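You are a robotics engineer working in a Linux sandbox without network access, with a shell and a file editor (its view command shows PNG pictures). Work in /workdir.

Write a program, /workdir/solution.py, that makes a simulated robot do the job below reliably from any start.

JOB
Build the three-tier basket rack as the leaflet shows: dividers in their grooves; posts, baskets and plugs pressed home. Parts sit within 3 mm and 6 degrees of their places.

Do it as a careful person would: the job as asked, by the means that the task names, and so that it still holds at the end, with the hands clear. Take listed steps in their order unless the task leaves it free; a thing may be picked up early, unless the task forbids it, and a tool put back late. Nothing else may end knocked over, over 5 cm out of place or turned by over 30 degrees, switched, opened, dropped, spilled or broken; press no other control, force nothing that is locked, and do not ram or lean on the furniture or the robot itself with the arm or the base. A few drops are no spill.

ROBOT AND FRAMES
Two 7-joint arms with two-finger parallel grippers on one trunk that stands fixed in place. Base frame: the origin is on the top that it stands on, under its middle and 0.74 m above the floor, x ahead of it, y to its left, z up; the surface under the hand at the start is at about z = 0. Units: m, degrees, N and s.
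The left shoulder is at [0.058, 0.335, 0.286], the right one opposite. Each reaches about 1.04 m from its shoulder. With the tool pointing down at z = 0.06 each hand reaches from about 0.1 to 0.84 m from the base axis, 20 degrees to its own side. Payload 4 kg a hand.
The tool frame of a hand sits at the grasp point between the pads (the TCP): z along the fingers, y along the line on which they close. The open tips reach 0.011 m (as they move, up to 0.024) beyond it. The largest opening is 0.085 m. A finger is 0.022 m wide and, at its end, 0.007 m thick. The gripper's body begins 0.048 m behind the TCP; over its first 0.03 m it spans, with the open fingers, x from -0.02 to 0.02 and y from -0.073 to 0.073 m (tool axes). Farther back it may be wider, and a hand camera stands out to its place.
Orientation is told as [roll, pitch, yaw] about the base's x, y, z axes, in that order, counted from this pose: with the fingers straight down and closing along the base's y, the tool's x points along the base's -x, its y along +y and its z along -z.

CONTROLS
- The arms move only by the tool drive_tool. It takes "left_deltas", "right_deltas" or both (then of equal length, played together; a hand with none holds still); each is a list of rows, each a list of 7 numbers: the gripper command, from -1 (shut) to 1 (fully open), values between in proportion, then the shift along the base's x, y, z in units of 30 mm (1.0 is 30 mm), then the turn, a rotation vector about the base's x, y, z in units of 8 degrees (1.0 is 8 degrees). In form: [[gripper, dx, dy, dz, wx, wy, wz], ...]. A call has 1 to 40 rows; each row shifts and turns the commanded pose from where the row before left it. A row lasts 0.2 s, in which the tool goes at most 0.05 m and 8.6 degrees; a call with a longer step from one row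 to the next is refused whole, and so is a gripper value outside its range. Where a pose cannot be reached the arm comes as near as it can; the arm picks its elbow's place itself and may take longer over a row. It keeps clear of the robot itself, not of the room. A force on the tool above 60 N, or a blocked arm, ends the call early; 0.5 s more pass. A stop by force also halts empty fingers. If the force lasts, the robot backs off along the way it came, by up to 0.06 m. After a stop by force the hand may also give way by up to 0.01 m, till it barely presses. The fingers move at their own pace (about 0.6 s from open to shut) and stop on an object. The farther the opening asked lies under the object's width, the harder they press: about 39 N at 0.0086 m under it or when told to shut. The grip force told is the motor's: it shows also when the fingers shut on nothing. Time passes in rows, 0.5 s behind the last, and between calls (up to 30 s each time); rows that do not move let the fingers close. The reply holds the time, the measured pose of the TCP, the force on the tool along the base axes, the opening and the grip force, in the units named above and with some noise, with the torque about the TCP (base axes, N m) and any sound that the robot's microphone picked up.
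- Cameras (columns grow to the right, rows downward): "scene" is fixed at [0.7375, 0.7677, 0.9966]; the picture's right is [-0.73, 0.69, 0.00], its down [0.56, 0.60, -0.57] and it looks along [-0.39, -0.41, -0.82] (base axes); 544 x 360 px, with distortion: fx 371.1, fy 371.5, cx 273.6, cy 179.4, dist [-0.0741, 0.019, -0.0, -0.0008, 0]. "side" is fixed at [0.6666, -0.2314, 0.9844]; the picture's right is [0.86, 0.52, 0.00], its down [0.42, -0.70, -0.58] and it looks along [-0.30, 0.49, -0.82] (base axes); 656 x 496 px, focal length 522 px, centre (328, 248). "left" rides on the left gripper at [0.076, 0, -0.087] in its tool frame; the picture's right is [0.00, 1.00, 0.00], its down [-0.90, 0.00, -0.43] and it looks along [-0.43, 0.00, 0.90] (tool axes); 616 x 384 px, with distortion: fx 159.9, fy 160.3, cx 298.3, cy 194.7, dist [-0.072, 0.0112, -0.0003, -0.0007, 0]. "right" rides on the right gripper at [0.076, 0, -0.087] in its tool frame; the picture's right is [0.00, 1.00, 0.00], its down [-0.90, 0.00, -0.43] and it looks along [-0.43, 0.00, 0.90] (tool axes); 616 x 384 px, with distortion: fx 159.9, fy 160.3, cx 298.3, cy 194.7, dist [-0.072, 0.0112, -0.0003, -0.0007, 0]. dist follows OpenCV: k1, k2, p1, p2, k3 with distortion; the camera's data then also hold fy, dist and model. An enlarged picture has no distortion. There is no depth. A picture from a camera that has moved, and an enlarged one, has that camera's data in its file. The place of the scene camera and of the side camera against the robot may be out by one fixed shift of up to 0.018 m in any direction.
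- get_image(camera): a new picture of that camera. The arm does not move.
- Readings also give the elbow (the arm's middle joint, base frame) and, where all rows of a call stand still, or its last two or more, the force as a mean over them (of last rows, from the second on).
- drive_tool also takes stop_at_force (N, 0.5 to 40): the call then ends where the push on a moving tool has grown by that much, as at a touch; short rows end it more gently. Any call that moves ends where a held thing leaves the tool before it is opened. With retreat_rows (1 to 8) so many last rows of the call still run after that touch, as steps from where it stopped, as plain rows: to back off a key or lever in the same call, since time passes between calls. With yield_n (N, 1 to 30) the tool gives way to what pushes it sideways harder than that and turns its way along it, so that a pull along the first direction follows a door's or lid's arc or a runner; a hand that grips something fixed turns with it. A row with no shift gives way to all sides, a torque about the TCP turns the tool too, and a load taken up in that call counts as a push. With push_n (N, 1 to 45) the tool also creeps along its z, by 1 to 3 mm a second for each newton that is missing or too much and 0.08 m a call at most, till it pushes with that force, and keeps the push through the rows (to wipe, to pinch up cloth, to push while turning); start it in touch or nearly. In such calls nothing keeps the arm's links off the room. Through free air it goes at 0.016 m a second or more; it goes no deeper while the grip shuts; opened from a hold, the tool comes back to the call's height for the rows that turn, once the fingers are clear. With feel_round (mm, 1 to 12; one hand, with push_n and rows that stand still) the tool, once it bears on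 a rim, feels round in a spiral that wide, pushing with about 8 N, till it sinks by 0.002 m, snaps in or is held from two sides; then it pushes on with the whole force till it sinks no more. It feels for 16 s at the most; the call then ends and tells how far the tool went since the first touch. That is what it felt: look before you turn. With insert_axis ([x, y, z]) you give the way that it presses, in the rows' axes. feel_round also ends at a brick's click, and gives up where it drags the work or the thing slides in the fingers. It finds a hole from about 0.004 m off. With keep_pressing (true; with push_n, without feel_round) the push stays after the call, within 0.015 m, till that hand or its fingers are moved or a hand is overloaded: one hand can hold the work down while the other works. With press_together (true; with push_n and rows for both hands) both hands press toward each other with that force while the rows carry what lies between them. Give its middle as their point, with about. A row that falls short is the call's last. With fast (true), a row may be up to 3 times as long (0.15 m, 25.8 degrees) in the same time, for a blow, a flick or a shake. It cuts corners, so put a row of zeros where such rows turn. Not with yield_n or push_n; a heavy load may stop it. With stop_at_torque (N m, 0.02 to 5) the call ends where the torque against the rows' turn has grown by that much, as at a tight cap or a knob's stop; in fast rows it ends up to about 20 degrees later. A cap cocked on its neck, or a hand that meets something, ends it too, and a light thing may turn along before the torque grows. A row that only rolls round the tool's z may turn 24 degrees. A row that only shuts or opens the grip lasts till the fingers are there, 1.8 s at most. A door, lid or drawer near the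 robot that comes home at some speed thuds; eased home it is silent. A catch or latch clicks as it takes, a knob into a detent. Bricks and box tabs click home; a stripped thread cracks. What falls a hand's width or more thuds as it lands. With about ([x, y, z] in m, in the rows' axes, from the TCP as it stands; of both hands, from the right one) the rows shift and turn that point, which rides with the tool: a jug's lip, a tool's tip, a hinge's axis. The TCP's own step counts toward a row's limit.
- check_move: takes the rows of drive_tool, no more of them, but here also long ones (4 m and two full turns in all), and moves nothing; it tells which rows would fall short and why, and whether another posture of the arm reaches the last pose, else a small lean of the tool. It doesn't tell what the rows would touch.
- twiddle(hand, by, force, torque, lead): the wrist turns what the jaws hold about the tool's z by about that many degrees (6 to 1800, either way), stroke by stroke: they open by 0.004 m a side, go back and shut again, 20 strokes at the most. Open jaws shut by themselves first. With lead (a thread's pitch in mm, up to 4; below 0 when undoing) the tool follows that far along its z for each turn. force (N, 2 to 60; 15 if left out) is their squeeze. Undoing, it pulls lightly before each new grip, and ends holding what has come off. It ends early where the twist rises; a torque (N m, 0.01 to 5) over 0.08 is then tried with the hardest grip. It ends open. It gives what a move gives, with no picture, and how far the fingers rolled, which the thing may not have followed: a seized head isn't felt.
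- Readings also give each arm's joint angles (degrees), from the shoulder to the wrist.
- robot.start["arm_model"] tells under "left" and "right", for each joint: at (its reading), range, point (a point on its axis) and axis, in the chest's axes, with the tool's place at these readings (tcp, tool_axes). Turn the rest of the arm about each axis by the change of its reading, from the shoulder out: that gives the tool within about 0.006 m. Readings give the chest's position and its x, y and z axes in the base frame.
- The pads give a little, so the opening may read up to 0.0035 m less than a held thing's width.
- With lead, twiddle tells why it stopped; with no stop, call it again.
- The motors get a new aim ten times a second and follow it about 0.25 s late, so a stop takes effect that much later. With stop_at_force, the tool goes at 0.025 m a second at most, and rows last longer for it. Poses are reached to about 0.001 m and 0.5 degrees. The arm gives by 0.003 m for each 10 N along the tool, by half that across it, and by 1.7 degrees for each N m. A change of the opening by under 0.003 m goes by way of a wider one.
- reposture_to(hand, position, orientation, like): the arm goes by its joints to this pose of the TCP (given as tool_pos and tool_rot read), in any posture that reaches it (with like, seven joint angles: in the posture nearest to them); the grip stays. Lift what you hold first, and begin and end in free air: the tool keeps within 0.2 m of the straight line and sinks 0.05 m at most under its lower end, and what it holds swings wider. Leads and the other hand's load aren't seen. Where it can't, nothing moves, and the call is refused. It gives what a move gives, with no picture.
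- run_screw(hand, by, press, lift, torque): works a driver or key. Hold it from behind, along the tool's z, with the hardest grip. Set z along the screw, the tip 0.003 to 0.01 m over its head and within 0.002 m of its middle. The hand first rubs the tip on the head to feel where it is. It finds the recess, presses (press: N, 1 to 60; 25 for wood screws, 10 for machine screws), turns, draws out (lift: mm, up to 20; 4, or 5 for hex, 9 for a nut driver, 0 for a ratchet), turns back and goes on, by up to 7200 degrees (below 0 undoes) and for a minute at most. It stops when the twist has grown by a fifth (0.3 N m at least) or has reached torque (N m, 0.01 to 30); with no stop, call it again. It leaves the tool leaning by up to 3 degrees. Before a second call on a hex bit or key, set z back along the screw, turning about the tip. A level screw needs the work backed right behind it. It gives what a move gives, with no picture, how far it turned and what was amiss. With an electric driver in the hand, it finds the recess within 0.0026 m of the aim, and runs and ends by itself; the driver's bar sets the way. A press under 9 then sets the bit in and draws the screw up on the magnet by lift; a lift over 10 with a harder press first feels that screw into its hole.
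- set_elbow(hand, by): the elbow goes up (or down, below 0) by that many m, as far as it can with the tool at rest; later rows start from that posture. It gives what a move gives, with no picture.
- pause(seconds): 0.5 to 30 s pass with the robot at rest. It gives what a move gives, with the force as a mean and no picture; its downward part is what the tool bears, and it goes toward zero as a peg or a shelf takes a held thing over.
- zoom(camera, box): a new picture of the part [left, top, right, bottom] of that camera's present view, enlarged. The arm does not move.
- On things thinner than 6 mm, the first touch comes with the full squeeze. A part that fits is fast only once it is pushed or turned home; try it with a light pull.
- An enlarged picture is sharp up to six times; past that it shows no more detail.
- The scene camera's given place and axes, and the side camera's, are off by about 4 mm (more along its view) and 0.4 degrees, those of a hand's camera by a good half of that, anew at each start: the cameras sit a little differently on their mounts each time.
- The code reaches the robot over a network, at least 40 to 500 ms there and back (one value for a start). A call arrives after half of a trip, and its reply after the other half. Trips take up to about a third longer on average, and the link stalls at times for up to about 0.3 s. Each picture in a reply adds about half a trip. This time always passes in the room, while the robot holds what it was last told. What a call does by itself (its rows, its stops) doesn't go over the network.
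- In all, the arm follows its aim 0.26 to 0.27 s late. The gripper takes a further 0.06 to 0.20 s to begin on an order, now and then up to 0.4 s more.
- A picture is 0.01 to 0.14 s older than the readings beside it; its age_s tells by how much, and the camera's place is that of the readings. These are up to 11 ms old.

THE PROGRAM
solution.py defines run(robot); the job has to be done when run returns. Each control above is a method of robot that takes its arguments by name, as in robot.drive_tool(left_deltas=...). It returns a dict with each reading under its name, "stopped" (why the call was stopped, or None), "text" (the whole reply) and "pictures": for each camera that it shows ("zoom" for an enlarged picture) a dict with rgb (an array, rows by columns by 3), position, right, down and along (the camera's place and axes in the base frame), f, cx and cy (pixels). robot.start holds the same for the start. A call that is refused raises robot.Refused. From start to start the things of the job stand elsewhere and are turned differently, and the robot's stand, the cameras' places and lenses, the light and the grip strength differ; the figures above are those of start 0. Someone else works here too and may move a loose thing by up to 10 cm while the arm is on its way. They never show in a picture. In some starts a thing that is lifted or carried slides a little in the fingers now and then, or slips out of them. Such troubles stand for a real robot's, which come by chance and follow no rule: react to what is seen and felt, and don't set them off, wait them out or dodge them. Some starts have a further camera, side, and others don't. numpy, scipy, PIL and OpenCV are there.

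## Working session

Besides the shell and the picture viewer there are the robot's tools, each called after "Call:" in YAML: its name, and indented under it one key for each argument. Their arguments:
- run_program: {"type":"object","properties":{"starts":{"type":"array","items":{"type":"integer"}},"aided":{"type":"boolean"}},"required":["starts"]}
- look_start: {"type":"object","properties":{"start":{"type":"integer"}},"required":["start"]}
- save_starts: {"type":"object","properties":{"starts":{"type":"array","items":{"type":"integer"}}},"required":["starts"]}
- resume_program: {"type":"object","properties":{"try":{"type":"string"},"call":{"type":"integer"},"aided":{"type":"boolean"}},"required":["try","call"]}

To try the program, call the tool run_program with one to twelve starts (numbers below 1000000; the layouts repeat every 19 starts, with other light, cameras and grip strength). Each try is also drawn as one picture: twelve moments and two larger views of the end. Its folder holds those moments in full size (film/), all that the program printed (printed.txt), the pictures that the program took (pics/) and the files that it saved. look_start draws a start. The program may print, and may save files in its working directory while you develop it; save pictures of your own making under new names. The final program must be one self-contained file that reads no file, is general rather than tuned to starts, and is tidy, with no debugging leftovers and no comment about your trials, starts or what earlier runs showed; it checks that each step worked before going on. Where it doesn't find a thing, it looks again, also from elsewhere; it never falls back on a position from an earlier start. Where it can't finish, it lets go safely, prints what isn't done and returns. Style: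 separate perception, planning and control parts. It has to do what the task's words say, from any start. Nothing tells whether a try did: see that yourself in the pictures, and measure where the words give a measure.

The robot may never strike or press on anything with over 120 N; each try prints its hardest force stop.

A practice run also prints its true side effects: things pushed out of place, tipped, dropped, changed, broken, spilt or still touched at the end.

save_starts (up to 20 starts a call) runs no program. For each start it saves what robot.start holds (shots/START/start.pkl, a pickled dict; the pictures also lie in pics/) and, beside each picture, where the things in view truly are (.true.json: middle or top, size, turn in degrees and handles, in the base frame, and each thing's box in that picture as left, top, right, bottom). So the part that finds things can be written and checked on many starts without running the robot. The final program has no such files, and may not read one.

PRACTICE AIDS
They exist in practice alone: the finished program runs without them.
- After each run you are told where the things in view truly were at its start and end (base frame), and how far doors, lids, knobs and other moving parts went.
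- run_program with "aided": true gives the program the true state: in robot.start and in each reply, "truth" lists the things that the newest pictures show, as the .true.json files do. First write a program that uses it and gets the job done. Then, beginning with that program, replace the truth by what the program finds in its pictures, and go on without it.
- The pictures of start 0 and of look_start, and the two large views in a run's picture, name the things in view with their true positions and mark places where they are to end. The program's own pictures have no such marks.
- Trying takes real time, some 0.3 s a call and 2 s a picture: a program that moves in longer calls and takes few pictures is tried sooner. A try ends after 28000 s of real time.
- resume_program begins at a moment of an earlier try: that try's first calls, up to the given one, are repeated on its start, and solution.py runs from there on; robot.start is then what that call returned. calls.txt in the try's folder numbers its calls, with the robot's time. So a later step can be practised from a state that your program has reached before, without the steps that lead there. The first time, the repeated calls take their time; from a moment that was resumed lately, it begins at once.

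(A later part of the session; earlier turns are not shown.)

Call:
run_program:
  starts: [50,51,52,53,54,55,56,57,58,59,60,61]
  aided: true

```text
start 50: the program ran to its end; ended at 1028 s after 450 calls; force stops 0; side effects: none; picture: runs/022_start50/film.png
truly, at the start (base frame, m): grey divider middle [0.435, 0.55, 0.037], turned 90.0 degrees; grey divider middle [0.435, 0.595, 0.037], turned 90.0 degrees; grey divider middle [0.435, 0.64, 0.037], turned 90.0 degrees; grey divider middle [0.435, 0.685, 0.037], turned 90.0 degrees; pink basket middle [0.205, 0.009, 0.036], turned -78.0 degrees; yellow basket middle [0.268, 0.605, 0.036], turned 90.0 degrees; short post middle [0.465, -0.105, 0.067], turned 90.0 degrees; short post middle [0.465, -0.059, 0.067], turned 90.0 degrees; short post middle [0.465, -0.013, 0.067], turned 90.0 degrees; short post middle [0.465, 0.033, 0.067], turned 90.0 degrees; short post middle [0.4, -0.105, 0.067], turned 90.0 degrees; short post middle [0.4, -0.059, 0.067], turned 90.0 degrees; short post middle [0.4, -0.013, 0.067], turned 90.0 degrees; short post middle [0.4, 0.033, 0.067], turned 90.0 degrees; domed plug middle [0.418, 0.127, 0.024], turned 135.0 degrees; domed plug middle [0.422, -0.141, 0.024], turned 4.0 degrees
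truly, at the end (base frame, m): grey divider middle [0.27, 0.261, 0.052], turned 90.0 degrees; grey divider middle [0.27, 0.34, 0.052], turned 90.0 degrees; grey divider middle [0.269, 0.3, 0.157], turned 90.0 degrees; grey divider middle [0.269, 0.3, 0.262], turned 90.0 degrees; pink basket middle [0.268, 0.3, 0.153], turned -90.0 degrees; yellow basket middle [0.268, 0.3, 0.258], turned 90.0 degrees; short post middle [0.202, 0.41, 0.218], turned -151.0 degrees; short post middle [0.334, 0.41, 0.218], turned 133.0 degrees; short post middle [0.202, 0.19, 0.218], turned 126.0 degrees; short post middle [0.334, 0.19, 0.218], turned 133.0 degrees; short post middle [0.202, 0.41, 0.113], turned -135.0 degrees; short post middle [0.334, 0.41, 0.113], turned 119.0 degrees; short post middle [0.202, 0.19, 0.113], turned -158.0 degrees; short post middle [0.334, 0.19, 0.113], turned 119.0 degrees; domed plug middle [0.334, 0.41, 0.283], turned 134.0 degrees; domed plug middle [0.202, 0.191, 0.283], turned -26.0 degrees
post on the blue basket: the post slipped from the fingers
post on the blue basket: the post was missed: the fingers met something
yellow basket on the pink basket: the yellow basket did not go in
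yellow basket on the pink basket: the yellow basket did not go in
The rack is built.

start 51: the program ran to its end; ended at 1147 s after 499 calls; force stops 0; side effects: none; picture: runs/022_start51/film.png
truly, at the start (base frame, m): grey divider middle [0.385, 0.55, 0.037], turned 90.0 degrees; grey divider middle [0.385, 0.595, 0.037], turned 90.0 degrees; grey divider middle [0.385, 0.64, 0.037], turned 90.0 degrees; grey divider middle [0.385, 0.685, 0.037], turned 90.0 degrees; pink basket middle [0.182, -0.023, 0.036], turned 79.0 degrees; yellow basket middle [0.218, 0.605, 0.036], turned 90.0 degrees; short post middle [0.415, -0.105, 0.067], turned 90.0 degrees; short post middle [0.415, -0.059, 0.067], turned 90.0 degrees; short post middle [0.415, -0.013, 0.067], turned 90.0 degrees; short post middle [0.415, 0.033, 0.067], turned 90.0 degrees; short post middle [0.35, -0.105, 0.067], turned 90.0 degrees; short post middle [0.35, -0.059, 0.067], turned 90.0 degrees; short post middle [0.35, -0.013, 0.067], turned 90.0 degrees; short post middle [0.35, 0.033, 0.067], turned 90.0 degrees; domed plug middle [0.456, -0.017, 0.024], turned 65.0 degrees; domed plug middle [0.443, 0.258, 0.024], turned -92.0 degrees
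truly, at the end (base frame, m): grey divider middle [0.217, 0.26, 0.052], turned 90.0 degrees; grey divider middle [0.219, 0.34, 0.052], turned 90.0 degrees; grey divider middle [0.217, 0.3, 0.157], turned 90.0 degrees; grey divider middle [0.218, 0.3, 0.262], turned 90.0 degrees; pink basket middle [0.218, 0.3, 0.153], turned 90.0 degrees; yellow basket middle [0.218, 0.3, 0.258], turned 90.0 degrees; short post middle [0.152, 0.41, 0.218], turned 149.0 degrees; short post middle [0.284, 0.41, 0.218], turned 105.0 degrees; short post middle [0.152, 0.19, 0.218], turned 134.0 degrees; short post middle [0.284, 0.19, 0.218], turned 135.0 degrees; short post middle [0.152, 0.41, 0.113], turned -45.0 degrees; short post middle [0.152, 0.19, 0.113], turned 165.0 degrees; short post middle [0.284, 0.41, 0.113], turned -136.0 degrees; short post middle [0.284, 0.19, 0.113], turned 119.0 degrees; domed plug middle [0.151, 0.19, 0.283], turned 109.0 degrees; domed plug middle [0.284, 0.19, 0.283], turned -152.0 degrees
post on the blue basket: the post slipped from the fingers
pink basket on the blue basket: the pink basket did not go in
pink basket on the blue basket: the pink basket cannot be brought to its place by the right hand
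plug on the yellow basket: the plug slipped from the fingers
The rack is built.

start 52: the program ran to its end; ended at 1437 s after 554 calls; force stops 0; side effects: none; picture: runs/022_start52/film.png
truly, at the start (base frame, m): grey divider middle [0.385, 0.55, 0.037], turned 90.0 degrees; grey divider middle [0.385, 0.595, 0.037], turned 90.0 degrees; grey divider middle [0.385, 0.64, 0.037], turned 90.0 degrees; grey divider middle [0.385, 0.685, 0.037], turned 90.0 degrees; pink basket middle [0.193, -0.024, 0.036], turned -123.0 degrees; yellow basket middle [0.218, 0.605, 0.036], turned 90.0 degrees; short post middle [0.415, -0.105, 0.067], turned 90.0 degrees; short post middle [0.415, -0.059, 0.067], turned 90.0 degrees; short post middle [0.415, -0.013, 0.067], turned 90.0 degrees; short post middle [0.415, 0.033, 0.067], turned 90.0 degrees; short post middle [0.35, -0.105, 0.067], turned 90.0 degrees; short post middle [0.35, -0.059, 0.067], turned 90.0 degrees; short post middle [0.35, -0.013, 0.067], turned 90.0 degrees; short post middle [0.35, 0.033, 0.067], turned 90.0 degrees; domed plug middle [0.344, 0.212, 0.024], turned -117.0 degrees; domed plug middle [0.395, -0.162, 0.012], turned -4.0 degrees
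truly, at the end (base frame, m): grey divider middle [0.219, 0.261, 0.052], turned 90.0 degrees; grey divider middle [0.218, 0.341, 0.052], turned 90.0 degrees; grey divider middle [0.218, 0.302, 0.157], turned 89.0 degrees; grey divider middle [0.217, 0.301, 0.262], turned 89.0 degrees; pink basket middle [0.218, 0.301, 0.153], turned -91.0 degrees; yellow basket middle [0.218, 0.301, 0.258], turned 89.0 degrees; short post middle [0.153, 0.412, 0.218], turned 164.0 degrees; short post middle [0.285, 0.41, 0.218], turned 103.0 degrees; short post middle [0.15, 0.192, 0.218], turned 134.0 degrees; short post middle [0.282, 0.19, 0.218], turned 133.0 degrees; short post middle [0.152, 0.411, 0.113], turned 49.0 degrees; short post middle [0.151, 0.191, 0.113], turned 60.0 degrees; short post middle [0.284, 0.411, 0.113], turned 179.0 degrees; short post middle [0.283, 0.191, 0.113], turned 119.0 degrees; domed plug middle [0.282, 0.19, 0.283], turned -177.0 degrees; domed plug middle [0.15, 0.192, 0.283], turned -66.0 degrees
yellow basket on the pink basket: the yellow basket slipped from the fingers
yellow basket on the pink basket: a part under it is no longer home
yellow basket on the pink basket: a part under it is no longer home
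yellow basket on the pink basket: a part under it is no longer home
yellow basket on the pink basket: a part under it is no longer home
yellow basket on the pink basket: a part under it is no longer home
yellow basket on the pink basket: a part under it is no longer home
yellow basket on the pink basket: a part under it is no longer home
divider on the yellow basket: the divider slipped from the fingers
The rack is built.

start 53: the program ran to its end; ended at 987 s after 460 calls; force stops 0; side effects: none; picture: runs/022_start53/film.png
truly, at the start (base frame, m): grey divider middle [0.385, 0.55, 0.037], turned 90.0 degrees; grey divider middle [0.385, 0.595, 0.037], turned 90.0 degrees; grey divider middle [0.385, 0.64, 0.037], turned 90.0 degrees; grey divider middle [0.385, 0.685, 0.037], turned 90.0 degrees; pink basket middle [0.218, -0.005, 0.036], turned 90.0 degrees; yellow basket middle [0.218, 0.605, 0.036], turned 90.0 degrees; short post middle [0.415, -0.105, 0.067], turned 90.0 degrees; short post middle [0.415, -0.059, 0.067], turned 90.0 degrees; short post middle [0.415, -0.013, 0.067], turned 90.0 degrees; short post middle [0.415, 0.033, 0.067], turned 90.0 degrees; short post middle [0.35, -0.105, 0.067], turned 90.0 degrees; short post middle [0.35, -0.059, 0.067], turned 90.0 degrees; short post middle [0.35, -0.013, 0.067], turned 90.0 degrees; short post middle [0.35, 0.033, 0.067], turned 90.0 degrees; domed plug middle [0.381, 0.376, 0.024], turned 40.0 degrees; domed plug middle [0.487, 0.01, 0.012], turned -170.0 degrees
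truly, at the end (base frame, m): grey divider middle [0.221, 0.259, 0.052], turned 90.0 degrees; grey divider middle [0.22, 0.339, 0.052], turned 90.0 degrees; grey divider middle [0.22, 0.299, 0.157], turned 90.0 degrees; grey divider middle [0.22, 0.299, 0.262], turned 90.0 degrees; pink basket middle [0.219, 0.3, 0.153], turned 90.0 degrees; yellow basket middle [0.219, 0.3, 0.258], turned 90.0 degrees; short post middle [0.153, 0.41, 0.218], turned 150.0 degrees; short post middle [0.285, 0.41, 0.218], turned 105.0 degrees; short post middle [0.153, 0.19, 0.218], turned 134.0 degrees; short post middle [0.285, 0.19, 0.218], turned 134.0 degrees; short post middle [0.153, 0.41, 0.113], turned 105.0 degrees; short post middle [0.153, 0.19, 0.113], turned 135.0 degrees; short post middle [0.285, 0.41, 0.113], turned -165.0 degrees; short post middle [0.285, 0.19, 0.113], turned 120.0 degrees; domed plug middle [0.285, 0.409, 0.283], turned -18.0 degrees; domed plug middle [0.153, 0.41, 0.283], turned -79.0 degrees
plug on the yellow basket: the plug slipped from the fingers
plug on the yellow basket: the plug slipped from the fingers
The rack is built.

start 54: the program ran to its end; ended at 987 s after 430 calls; force stops 0; side effects: none; picture: runs/022_start54/film.png
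truly, at the start (base frame, m): grey divider middle [0.385, 0.55, 0.037], turned 90.0 degrees; grey divider middle [0.385, 0.595, 0.037], turned 90.0 degrees; grey divider middle [0.385, 0.64, 0.037], turned 90.0 degrees; grey divider middle [0.385, 0.685, 0.037], turned 90.0 degrees; pink basket middle [0.163, -0.082, 0.036], turned -91.0 degrees; yellow basket middle [0.218, 0.605, 0.036], turned 90.0 degrees; short post middle [0.415, -0.105, 0.067], turned 90.0 degrees; short post middle [0.415, -0.059, 0.067], turned 90.0 degrees; short post middle [0.415, -0.013, 0.067], turned 90.0 degrees; short post middle [0.415, 0.033, 0.067], turned 90.0 degrees; short post middle [0.35, -0.105, 0.067], turned 90.0 degrees; short post middle [0.35, -0.059, 0.067], turned 90.0 degrees; short post middle [0.35, -0.013, 0.067], turned 90.0 degrees; short post middle [0.35, 0.033, 0.067], turned 90.0 degrees; domed plug middle [0.436, 0.188, 0.024], turned -82.0 degrees; domed plug middle [0.384, 0.376, 0.024], turned 102.0 degrees
truly, at the end (base frame, m): grey divider middle [0.22, 0.26, 0.052], turned 90.0 degrees; grey divider middle [0.22, 0.34, 0.052], turned 90.0 degrees; grey divider middle [0.221, 0.3, 0.157], turned 90.0 degrees; grey divider middle [0.219, 0.3, 0.262], turned 90.0 degrees; pink basket middle [0.219, 0.3, 0.153], turned -90.0 degrees; yellow basket middle [0.219, 0.3, 0.258], turned 90.0 degrees; short post middle [0.154, 0.41, 0.218], turned 150.0 degrees; short post middle [0.286, 0.41, 0.218], turned 105.0 degrees; short post middle [0.153, 0.19, 0.218], turned 135.0 degrees; short post middle [0.285, 0.19, 0.218], turned 135.0 degrees; short post middle [0.153, 0.41, 0.113], turned 90.0 degrees; short post middle [0.153, 0.19, 0.113],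 turned 135.0 degrees; short post middle [0.286, 0.41, 0.113], turned -165.0 degrees; short post middle [0.285, 0.19, 0.113], turned 120.0 degrees; domed plug middle [0.153, 0.19, 0.283], turned -67.0 degrees; domed plug middle [0.285, 0.19, 0.283], turned 101.0 degrees
divider on the blue basket: the divider slipped from the fingers
pink basket on the blue basket: the pink basket slipped from the fingers
The rack is built.

start 55: the program ran to its end; ended at 971 s after 391 calls; force stops 0; side effects: none; picture: runs/022_start55/film.png
truly, at the start (base frame, m): grey divider middle [0.385, 0.55, 0.037], turned 90.0 degrees; grey divider middle [0.385, 0.595, 0.037], turned 90.0 degrees; grey divider middle [0.385, 0.64, 0.037], turned 90.0 degrees; grey divider middle [0.385, 0.685, 0.037], turned 90.0 degrees; pink basket middle [0.214, -0.048, 0.036], turned -109.0 degrees; yellow basket middle [0.218, 0.605, 0.036], turned 90.0 degrees; short post middle [0.415, -0.105, 0.067], turned 90.0 degrees; short post middle [0.415, -0.059, 0.067], turned 90.0 degrees; short post middle [0.415, -0.013, 0.067], turned 90.0 degrees; short post middle [0.415, 0.033, 0.067], turned 90.0 degrees; short post middle [0.35, -0.105, 0.067], turned 90.0 degrees; short post middle [0.35, -0.059, 0.067], turned 90.0 degrees; short post middle [0.35, -0.013, 0.067], turned 90.0 degrees; short post middle [0.35, 0.033, 0.067], turned 90.0 degrees; domed plug middle [0.424, 0.388, 0.024], turned -171.0 degrees; domed plug middle [0.487, 0.163, 0.012], turned 151.0 degrees
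truly, at the end (base frame, m): grey divider middle [0.22, 0.26, 0.052], turned 89.0 degrees; grey divider middle [0.221, 0.341, 0.052], turned 90.0 degrees; grey divider middle [0.219, 0.3, 0.157], turned 90.0 degrees; grey divider middle [0.391, 0.526, 0.022], turned -90.0 degrees; pink basket middle [0.219, 0.3, 0.153], turned -90.0 degrees; yellow basket middle [0.219, 0.3, 0.258], turned 90.0 degrees; short post middle [0.153, 0.41, 0.218], turned 165.0 degrees; short post middle [0.285, 0.41, 0.218], turned 107.0 degrees; short post middle [0.152, 0.19, 0.218], turned 134.0 degrees; short post middle [0.284, 0.19, 0.218], turned 134.0 degrees; short post middle [0.153, 0.41, 0.113], turned 103.0 degrees; short post middle [0.285, 0.41, 0.113], turned 89.0 degrees; short post middle [0.152, 0.19, 0.113], turned 142.0 degrees; short post middle [0.284, 0.19, 0.113], turned 118.0 degrees; domed plug middle [0.424, 0.388, 0.024], turned -171.0 degrees; domed plug middle [0.487, 0.163, 0.012], turned 151.0 degrees
post on the blue basket: the post slipped from the fingers
divider on the yellow basket: the divider slipped from the fingers
divider on the yellow basket: the hands cannot meet to pass the divider
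divider on the yellow basket: the hands cannot meet to pass the divider
divider on the yellow basket: the divider was put down
divider on the yellow basket: the hands cannot meet to pass the divider
divider on the yellow basket: the hands cannot meet to pass the divider
divider on the yellow basket: the divider was put down
divider on the yellow basket: the hands cannot meet to pass the divider
divider on the yellow basket: the hands cannot meet to pass the divider
divider on the yellow basket: the divider was put down
divider on the yellow basket: the hands cannot meet to pass the divider
divider on the yellow basket: the hands cannot meet to pass the divider
divider on the yellow basket: the divider was put down
Stopped: a step keeps failing.
Not done: the divider on the yellow basket.
Not done: the plug on the yellow basket.
Not done: the plug on the yellow basket.
Not done: the plug on the yellow basket.
Not done: the plug on the yellow basket.

start 56: the program ran to its end; ended at 917 s after 434 calls; force stops 0; side effects: none; picture: runs/022_start56/film.png
truly, at the start (base frame, m): grey divider middle [0.385, 0.55, 0.037], turned 90.0 degrees; grey divider middle [0.385, 0.595, 0.037], turned 90.0 degrees; grey divider middle [0.385, 0.64, 0.037], turned 90.0 degrees; grey divider middle [0.385, 0.685, 0.037], turned 90.0 degrees; pink basket middle [0.2, 0.021, 0.036], turned -108.0 degrees; yellow basket middle [0.218, 0.605, 0.036], turned 90.0 degrees; short post middle [0.415, -0.105, 0.067], turned 90.0 degrees; short post middle [0.415, -0.059, 0.067], turned 90.0 degrees; short post middle [0.415, -0.013, 0.067], turned 90.0 degrees; short post middle [0.415, 0.033, 0.067], turned 90.0 degrees; short post middle [0.35, -0.105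, 0.067], turned 90.0 degrees; short post middle [0.35, -0.059, 0.067], turned 90.0 degrees; short post middle [0.35, -0.013, 0.067], turned 90.0 degrees; short post middle [0.35, 0.033, 0.067], turned 90.0 degrees; domed plug middle [0.34, 0.382, 0.024], turned -50.0 degrees; domed plug middle [0.485, 0.18, 0.012], turned -21.0 degrees
truly, at the end (base frame, m): grey divider middle [0.219, 0.26, 0.052], turned 90.0 degrees; grey divider middle [0.218, 0.34, 0.052], turned 90.0 degrees; grey divider middle [0.218, 0.301, 0.157], turned 90.0 degrees; grey divider middle [0.217, 0.301, 0.262], turned 89.0 degrees; pink basket middle [0.218, 0.3, 0.153], turned -90.0 degrees; yellow basket middle [0.218, 0.3, 0.258], turned 89.0 degrees; short post middle [0.152, 0.411, 0.218], turned 149.0 degrees; short post middle [0.284, 0.41, 0.218], turned 104.0 degrees; short post middle [0.151, 0.191, 0.218], turned 134.0 degrees; short post middle [0.283, 0.19, 0.218], turned 134.0 degrees; short post middle [0.152, 0.411, 0.113], turned 105.0 degrees; short post middle [0.151, 0.191, 0.113], turned 134.0 degrees; short post middle [0.284, 0.41, 0.113], turned -168.0 degrees; short post middle [0.283, 0.19, 0.113], turned 120.0 degrees; domed plug middle [0.285, 0.41, 0.283], turned -81.0 degrees; domed plug middle [0.15, 0.191, 0.283], turned -8.0 degrees
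pink basket on the blue basket: the pink basket slipped from the fingers
post on the pink basket: the post did not go in
The rack is built.

start 57: the program ran to its end; ended at 1059 s after 426 calls; force stops 0; side effects: none; picture: runs/022_start57/film.png
truly, at the start (base frame, m): grey divider middle [0.385, 0.55, 0.037], turned 90.0 degrees; grey divider middle [0.385, 0.595, 0.037], turned 90.0 degrees; grey divider middle [0.385, 0.64, 0.037], turned 90.0 degrees; grey divider middle [0.385, 0.685, 0.037], turned 90.0 degrees; pink basket middle [0.192, -0.032, 0.036], turned 68.0 degrees; yellow basket middle [0.218, 0.605, 0.036], turned 90.0 degrees; short post middle [0.415, -0.105, 0.067], turned 90.0 degrees; short post middle [0.415, -0.059, 0.067], turned 90.0 degrees; short post middle [0.415, -0.013, 0.067], turned 90.0 degrees; short post middle [0.415, 0.033, 0.067], turned 90.0 degrees; short post middle [0.35, -0.105, 0.067], turned 90.0 degrees; short post middle [0.35, -0.059, 0.067], turned 90.0 degrees; short post middle [0.35, -0.013, 0.067], turned 90.0 degrees; short post middle [0.35, 0.033, 0.067], turned 90.0 degrees; domed plug middle [0.343, 0.125, 0.024], turned -44.0 degrees; domed plug middle [0.484, 0.213, 0.012], turned 135.0 degrees
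truly, at the end (base frame, m): grey divider middle [0.217, 0.258, 0.052], turned 90.0 degrees; grey divider middle [0.218, 0.339, 0.052], turned 90.0 degrees; grey divider middle [0.219, 0.298, 0.157], turned 90.0 degrees; grey divider middle [0.217, 0.298, 0.262], turned 90.0 degrees; pink basket middle [0.218, 0.299, 0.153], turned 90.0 degrees; yellow basket middle [0.218, 0.299, 0.258], turned 90.0 degrees; short post middle [0.152, 0.409, 0.218], turned 165.0 degrees; short post middle [0.284, 0.408, 0.218], turned 90.0 degrees; short post middle [0.151, 0.189, 0.218], turned 119.0 degrees; short post middle [0.283, 0.188, 0.218], turned 134.0 degrees; short post middle [0.152, 0.409, 0.113], turned 89.0 degrees; short post middle [0.152, 0.189, 0.113], turned 135.0 degrees; short post middle [0.284, 0.409, 0.113], turned -165.0 degrees; short post middle [0.284, 0.189, 0.113], turned 120.0 degrees; domed plug middle [0.283, 0.188, 0.283], turned -74.0 degrees; domed plug middle [0.151, 0.189, 0.283], turned 134.0 degrees
divider on the blue basket: the divider did not go in
post on the blue basket: the post did not go in
pink basket on the blue basket: the pink basket is not where it was seen
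The rack is built.

start 58: the program ran to its end; ended at 919 s after 393 calls; force stops 0; side effects: none; picture: runs/022_start58/film.png
truly, at the start (base frame, m): grey divider middle [0.385, 0.55, 0.037], turned 90.0 degrees; grey divider middle [0.385, 0.595, 0.037], turned 90.0 degrees; grey divider middle [0.385, 0.64, 0.037], turned 90.0 degrees; grey divider middle [0.385, 0.685, 0.037], turned 90.0 degrees; pink basket middle [0.14, 0.013, 0.036], turned -89.0 degrees; yellow basket middle [0.219, 0.633, 0.036], turned -89.0 degrees; short post middle [0.415, -0.105, 0.067], turned 90.0 degrees; short post middle [0.415, -0.059, 0.067], turned 90.0 degrees; short post middle [0.415, -0.013, 0.067], turned 90.0 degrees; short post middle [0.415, 0.033, 0.067], turned 90.0 degrees; short post middle [0.35, -0.105, 0.067], turned 90.0 degrees; short post middle [0.35, -0.059, 0.067], turned 90.0 degrees; short post middle [0.35, -0.013, 0.067], turned 90.0 degrees; short post middle [0.35, 0.033, 0.067], turned 90.0 degrees; domed plug middle [0.35, -0.189, 0.012], turned 175.0 degrees; domed plug middle [0.417, 0.482, 0.024], turned -130.0 degrees
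truly, at the end (base frame, m): grey divider middle [0.219, 0.261, 0.052], turned 90.0 degrees; grey divider middle [0.218, 0.342, 0.052], turned 90.0 degrees; grey divider middle [0.219, 0.302, 0.157], turned 90.0 degrees; grey divider middle [0.219, 0.302, 0.262], turned 90.0 degrees; pink basket middle [0.218, 0.301, 0.153], turned -90.0 degrees; yellow basket middle [0.218, 0.301, 0.258], turned -90.0 degrees; short post middle [0.153, 0.412, 0.218], turned 150.0 degrees; short post middle [0.285, 0.411, 0.218], turned 104.0 degrees; short post middle [0.151, 0.192, 0.218], turned 134.0 degrees; short post middle [0.283, 0.191, 0.218], turned 133.0 degrees; short post middle [0.152, 0.411, 0.113], turned 105.0 degrees; short post middle [0.152, 0.191, 0.113], turned 135.0 degrees; short post middle [0.284, 0.411, 0.113], turned -166.0 degrees; short post middle [0.284, 0.191, 0.113], turned 121.0 degrees; domed plug middle [0.151, 0.192, 0.283], turned -111.0 degrees; domed plug middle [0.285, 0.411, 0.283], turned -176.0 degrees
The rack is built.

start 59: the program ran to its end; ended at 907 s after 426 calls; force stops 0; side effects: none; picture: runs/022_start59/film.png
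truly, at the start (base frame, m): grey divider middle [0.385, 0.55, 0.037], turned 90.0 degrees; grey divider middle [0.385, 0.595, 0.037], turned 90.0 degrees; grey divider middle [0.385, 0.64, 0.037], turned 90.0 degrees; grey divider middle [0.385, 0.685, 0.037], turned 90.0 degrees; pink basket middle [0.181, -0.038, 0.036], turned -108.0 degrees; yellow basket middle [0.218, 0.605, 0.036], turned 90.0 degrees; short post middle [0.415, -0.105, 0.067], turned 90.0 degrees; short post middle [0.415, -0.059, 0.067], turned 90.0 degrees; short post middle [0.415, -0.013, 0.067], turned 90.0 degrees; short post middle [0.415, 0.033, 0.067], turned 90.0 degrees; short post middle [0.35, -0.105, 0.067], turned 90.0 degrees; short post middle [0.35, -0.059, 0.067], turned 90.0 degrees; short post middle [0.35, -0.013, 0.067], turned 90.0 degrees; short post middle [0.35, 0.033, 0.067], turned 90.0 degrees; domed plug middle [0.323, 0.308, 0.024], turned 180.0 degrees; domed plug middle [0.251, 0.13, 0.024], turned 95.0 degrees
truly, at the end (base frame, m): grey divider middle [0.221, 0.26, 0.052], turned 90.0 degrees; grey divider middle [0.221, 0.339, 0.052], turned 90.0 degrees; grey divider middle [0.22, 0.299, 0.157], turned 90.0 degrees; grey divider middle [0.385, 0.685, 0.037], turned 90.0 degrees; pink basket middle [0.219, 0.299, 0.153], turned -90.0 degrees; yellow basket middle [0.218, 0.605, 0.036], turned 90.0 degrees; short post middle [0.285, 0.409, 0.218], turned 149.0 degrees; short post middle [0.312, 0.361, 0.064], turned 96.0 degrees; short post middle [0.153, 0.189, 0.218], turned 119.0 degrees; short post middle [0.285, 0.189, 0.218], turned 134.0 degrees; short post middle [0.153, 0.409, 0.113], turned 104.0 degrees; short post middle [0.153,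 0.189, 0.113], turned 135.0 degrees; short post middle [0.285, 0.409, 0.113], turned -165.0 degrees; short post middle [0.285, 0.189, 0.113], turned 119.0 degrees; domed plug middle [0.323, 0.308, 0.024], turned 180.0 degrees; domed plug middle [0.251, 0.13, 0.024], turned 95.0 degrees
post on the pink basket: the post slipped from the fingers
post on the pink basket: the post cannot be taken where it is thought to be
post on the pink basket: the post cannot be taken where it is thought to be
post on the pink basket: the post cannot be taken where it is thought to be
post on the pink basket: the post cannot be taken where it is thought to be
post on the pink basket: the post cannot be taken where it is thought to be
post on the pink basket: the post cannot be taken where it is thought to be
post on the pink basket: the post cannot be taken where it is thought to be
post on the pink basket: the post cannot be taken where it is thought to be
post on the pink basket: the post cannot be taken where it is thought to be
post on the pink basket: the post cannot be taken where it is thought to be
post on the pink basket: the post cannot be taken where it is thought to be
post on the pink basket: the post cannot be taken where it is thought to be
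Stopped: a step keeps failing.
Not done: the post on the pink basket.
Not done: the yellow basket on the pink basket.
Not done: the divider on the yellow basket.
Not done: the plug on the yellow basket.
Not done: the plug on the yellow basket.
Not done: the plug on the yellow basket.
Not done: the plug on the yellow basket.

start 60: the program ran to its end; ended at 1562 s after 646 calls; force stops 0; side effects: desk cap on the floor; picture: runs/022_start60/film.png
truly, at the start (base frame, m): grey divider middle [0.385, 0.55, 0.037], turned 90.0 degrees; grey divider middle [0.385, 0.595, 0.037], turned 90.0 degrees; grey divider middle [0.385, 0.64, 0.037], turned 90.0 degrees; grey divider middle [0.385, 0.685, 0.037], turned 90.0 degrees; pink basket middle [0.218, -0.005, 0.036], turned 90.0 degrees; yellow basket middle [0.218, 0.605, 0.036], turned 90.0 degrees; short post middle [0.415, -0.105, 0.067], turned 90.0 degrees; short post middle [0.415, -0.059, 0.067], turned 90.0 degrees; short post middle [0.415, -0.013, 0.067], turned 90.0 degrees; short post middle [0.415, 0.033, 0.067], turned 90.0 degrees; short post middle [0.35, -0.105, 0.067], turned 90.0 degrees; short post middle [0.35, -0.059, 0.067], turned 90.0 degrees; short post middle [0.35, -0.013, 0.067], turned 90.0 degrees; short post middle [0.35, 0.033, 0.067], turned 90.0 degrees; domed plug middle [0.411, 0.44, 0.024], turned -37.0 degrees; domed plug middle [0.459, 0.082, 0.024], turned 163.0 degrees
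truly, at the end (base frame, m): grey divider middle [0.219, 0.261, 0.052], turned 90.0 degrees; grey divider middle [0.219, 0.341, 0.052], turned 90.0 degrees; grey divider middle [0.219, 0.301, 0.157], turned 90.0 degrees; grey divider middle [0.217, 0.301, 0.262], turned 90.0 degrees; pink basket middle [0.218, 0.301, 0.153], turned 90.0 degrees; yellow basket middle [0.218, 0.301, 0.258], turned 90.0 degrees; short post middle [0.152, 0.412, 0.218], turned 165.0 degrees; short post middle [0.284, 0.411, 0.218], turned 90.0 degrees; short post middle [0.151, 0.191, 0.218], turned 119.0 degrees; short post middle [0.283, 0.191, 0.218], turned 134.0 degrees; short post middle [0.152, 0.411, 0.113], turned 60.0 degrees; short post middle [0.151, 0.191, 0.113], turned 60.0 degrees; short post middle [0.284, 0.411, 0.113], turned -165.0 degrees; short post middle [0.283, 0.191, 0.113], turned 119.0 degrees; domed plug middle [0.284, 0.411, 0.283], turned -69.0 degrees; domed plug middle [1.691, 0.077, -0.73], turned 89.0 degrees
post on the blue basket: the post did not go in
plug on the yellow basket: the plug did not go in
plug on the yellow basket: the plug is not where it was seen
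plug on the yellow basket: the plug was missed: the fingers met something
plug on the yellow basket: the plug is not where it was seen
Stopped: a further plug is not to be seen.
Not done: the plug on the yellow basket.

start 61: the program ran to its end; ended at 1034 s after 449 calls; force stops 0; side effects: none; picture: runs/022_start61/film.png
truly, at the start (base frame, m): grey divider middle [0.385, 0.55, 0.037], turned 90.0 degrees; grey divider middle [0.385, 0.595, 0.037], turned 90.0 degrees; grey divider middle [0.385, 0.64, 0.037], turned 90.0 degrees; grey divider middle [0.385, 0.685, 0.037], turned 90.0 degrees; pink basket middle [0.218, -0.12, 0.036], turned 107.0 degrees; yellow basket middle [0.218, 0.605, 0.036], turned 90.0 degrees; short post middle [0.415, -0.105, 0.067], turned 90.0 degrees; short post middle [0.415, -0.059, 0.067], turned 90.0 degrees; short post middle [0.415, -0.013, 0.067], turned 90.0 degrees; short post middle [0.415, 0.033, 0.067], turned 90.0 degrees; short post middle [0.35, -0.105, 0.067], turned 90.0 degrees; short post middle [0.35, -0.059, 0.067], turned 90.0 degrees; short post middle [0.35, -0.013, 0.067], turned 90.0 degrees; short post middle [0.35, 0.033, 0.067], turned 90.0 degrees; domed plug middle [0.349, 0.227, 0.024], turned 164.0 degrees; domed plug middle [0.397, 0.314, 0.024], turned -44.0 degrees
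truly, at the end (base frame, m): grey divider middle [0.22, 0.261, 0.052], turned 90.0 degrees; grey divider middle [0.221, 0.341, 0.052], turned 90.0 degrees; grey divider middle [0.221, 0.301, 0.157], turned 90.0 degrees; grey divider middle [0.218, 0.301, 0.262], turned 90.0 degrees; pink basket middle [0.219, 0.301, 0.153], turned 90.0 degrees; yellow basket middle [0.219, 0.301, 0.258], turned 90.0 degrees; short post middle [0.154, 0.411, 0.218], turned -179.0 degrees; short post middle [0.286, 0.41, 0.218], turned 90.0 degrees; short post middle [0.153, 0.191, 0.218], turned 119.0 degrees; short post middle [0.285, 0.19, 0.218], turned 134.0 degrees; short post middle [0.153, 0.411, 0.113], turned 90.0 degrees; short post middle [0.153, 0.191, 0.113], turned 135.0 degrees; short post middle [0.285, 0.41, 0.113], turned -165.0 degrees; short post middle [0.285, 0.19, 0.113], turned 119.0 degrees; domed plug middle [0.286, 0.41, 0.283], turned 149.0 degrees; domed plug middle [0.285, 0.19, 0.283], turned -29.0 degrees
plug on the yellow basket: the plug is not where it was seen
The rack is built.
```

```bash
cd /workdir
cat dev/ev; for s in 55; do dev/ev runs/022_start$s | tail -70 | cut -c1-220; done
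```

```text
#!/bin/bash
# compact event list of a run:  dev/ev runs/016_start4 [from] [to]
awk -v a=${2:-0} -v b=${3:-99999} '/^#[0-9]+/{n=substr($1,2)+0} n>=a && n<=b {print n": "$0}' $1/log.txt | grep -E "@DROP|PRINT|@find|@plan_offer|passing=True" | sed -E 's/ on the (blue|pink|yellow) basket//; s/ +/ /g; s/PRINT //' | cut -c1-130
99: post: the post slipped from the fingers
109: @find post [350.5 -12.5 120.4] [0. 0. 0.8] (4.1s)
308: divider: the divider slipped from the fingers
317: @find divider [393.2 503.8 14.7] [110.4 -0.7 1.7] (5.9s)
317: @choose_grasp ===== divider [0.3932 0.5038 0.0147] left hold 2.00 passing=True cost 2.61 (0.3s)
324: @plan_offer None (4.1s)
324: divider: the hands cannot meet to pass the divider
324: @plan_offer None (4.1s)
324: divider: the hands cannot meet to pass the divider
329: divider: the divider was put down
338: @find divider [393.5 503.5 14.5] [110.1 -0.9 2.3] (6.2s)
338: @choose_grasp ===== divider [0.3935 0.5035 0.0145] left hold 2.00 passing=True cost 2.63 (0.4s)
344: @plan_offer None (4.0s)
344: divider: the hands cannot meet to pass the divider
344: @plan_offer None (4.0s)
344: divider: the hands cannot meet to pass the divider
349: divider: the divider was put down
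358: @find divider [392.9 503.6 15. ] [110.3 -1.1 2.6] (6.9s)
358: @choose_grasp ===== divider [0.3929 0.5036 0.015 ] left hold 2.00 passing=True cost 2.63 (0.4s)
365: @plan_offer None (4.6s)
365: divider: the hands cannot meet to pass the divider
365: @plan_offer None (4.7s)
365: divider: the hands cannot meet to pass the divider
370: divider: the divider was put down
379: @find divider [393. 503.4 14.8] [110. -1.1 2.7] (6.8s)
379: @choose_grasp ===== divider [0.393 0.5034 0.0148] left hold 2.00 passing=True cost 2.65 (0.4s)
385: @plan_offer None (4.3s)
385: divider: the hands cannot meet to pass the divider
385: @plan_offer None (4.4s)
385: divider: the hands cannot meet to pass the divider
390: divider: the divider was put down
390: Stopped: a step keeps failing.
391: Not done: the divider.
391: Not done: the plug.
391: Not done: the plug.
391: Not done: the plug.
391: Not done: the plug.
```

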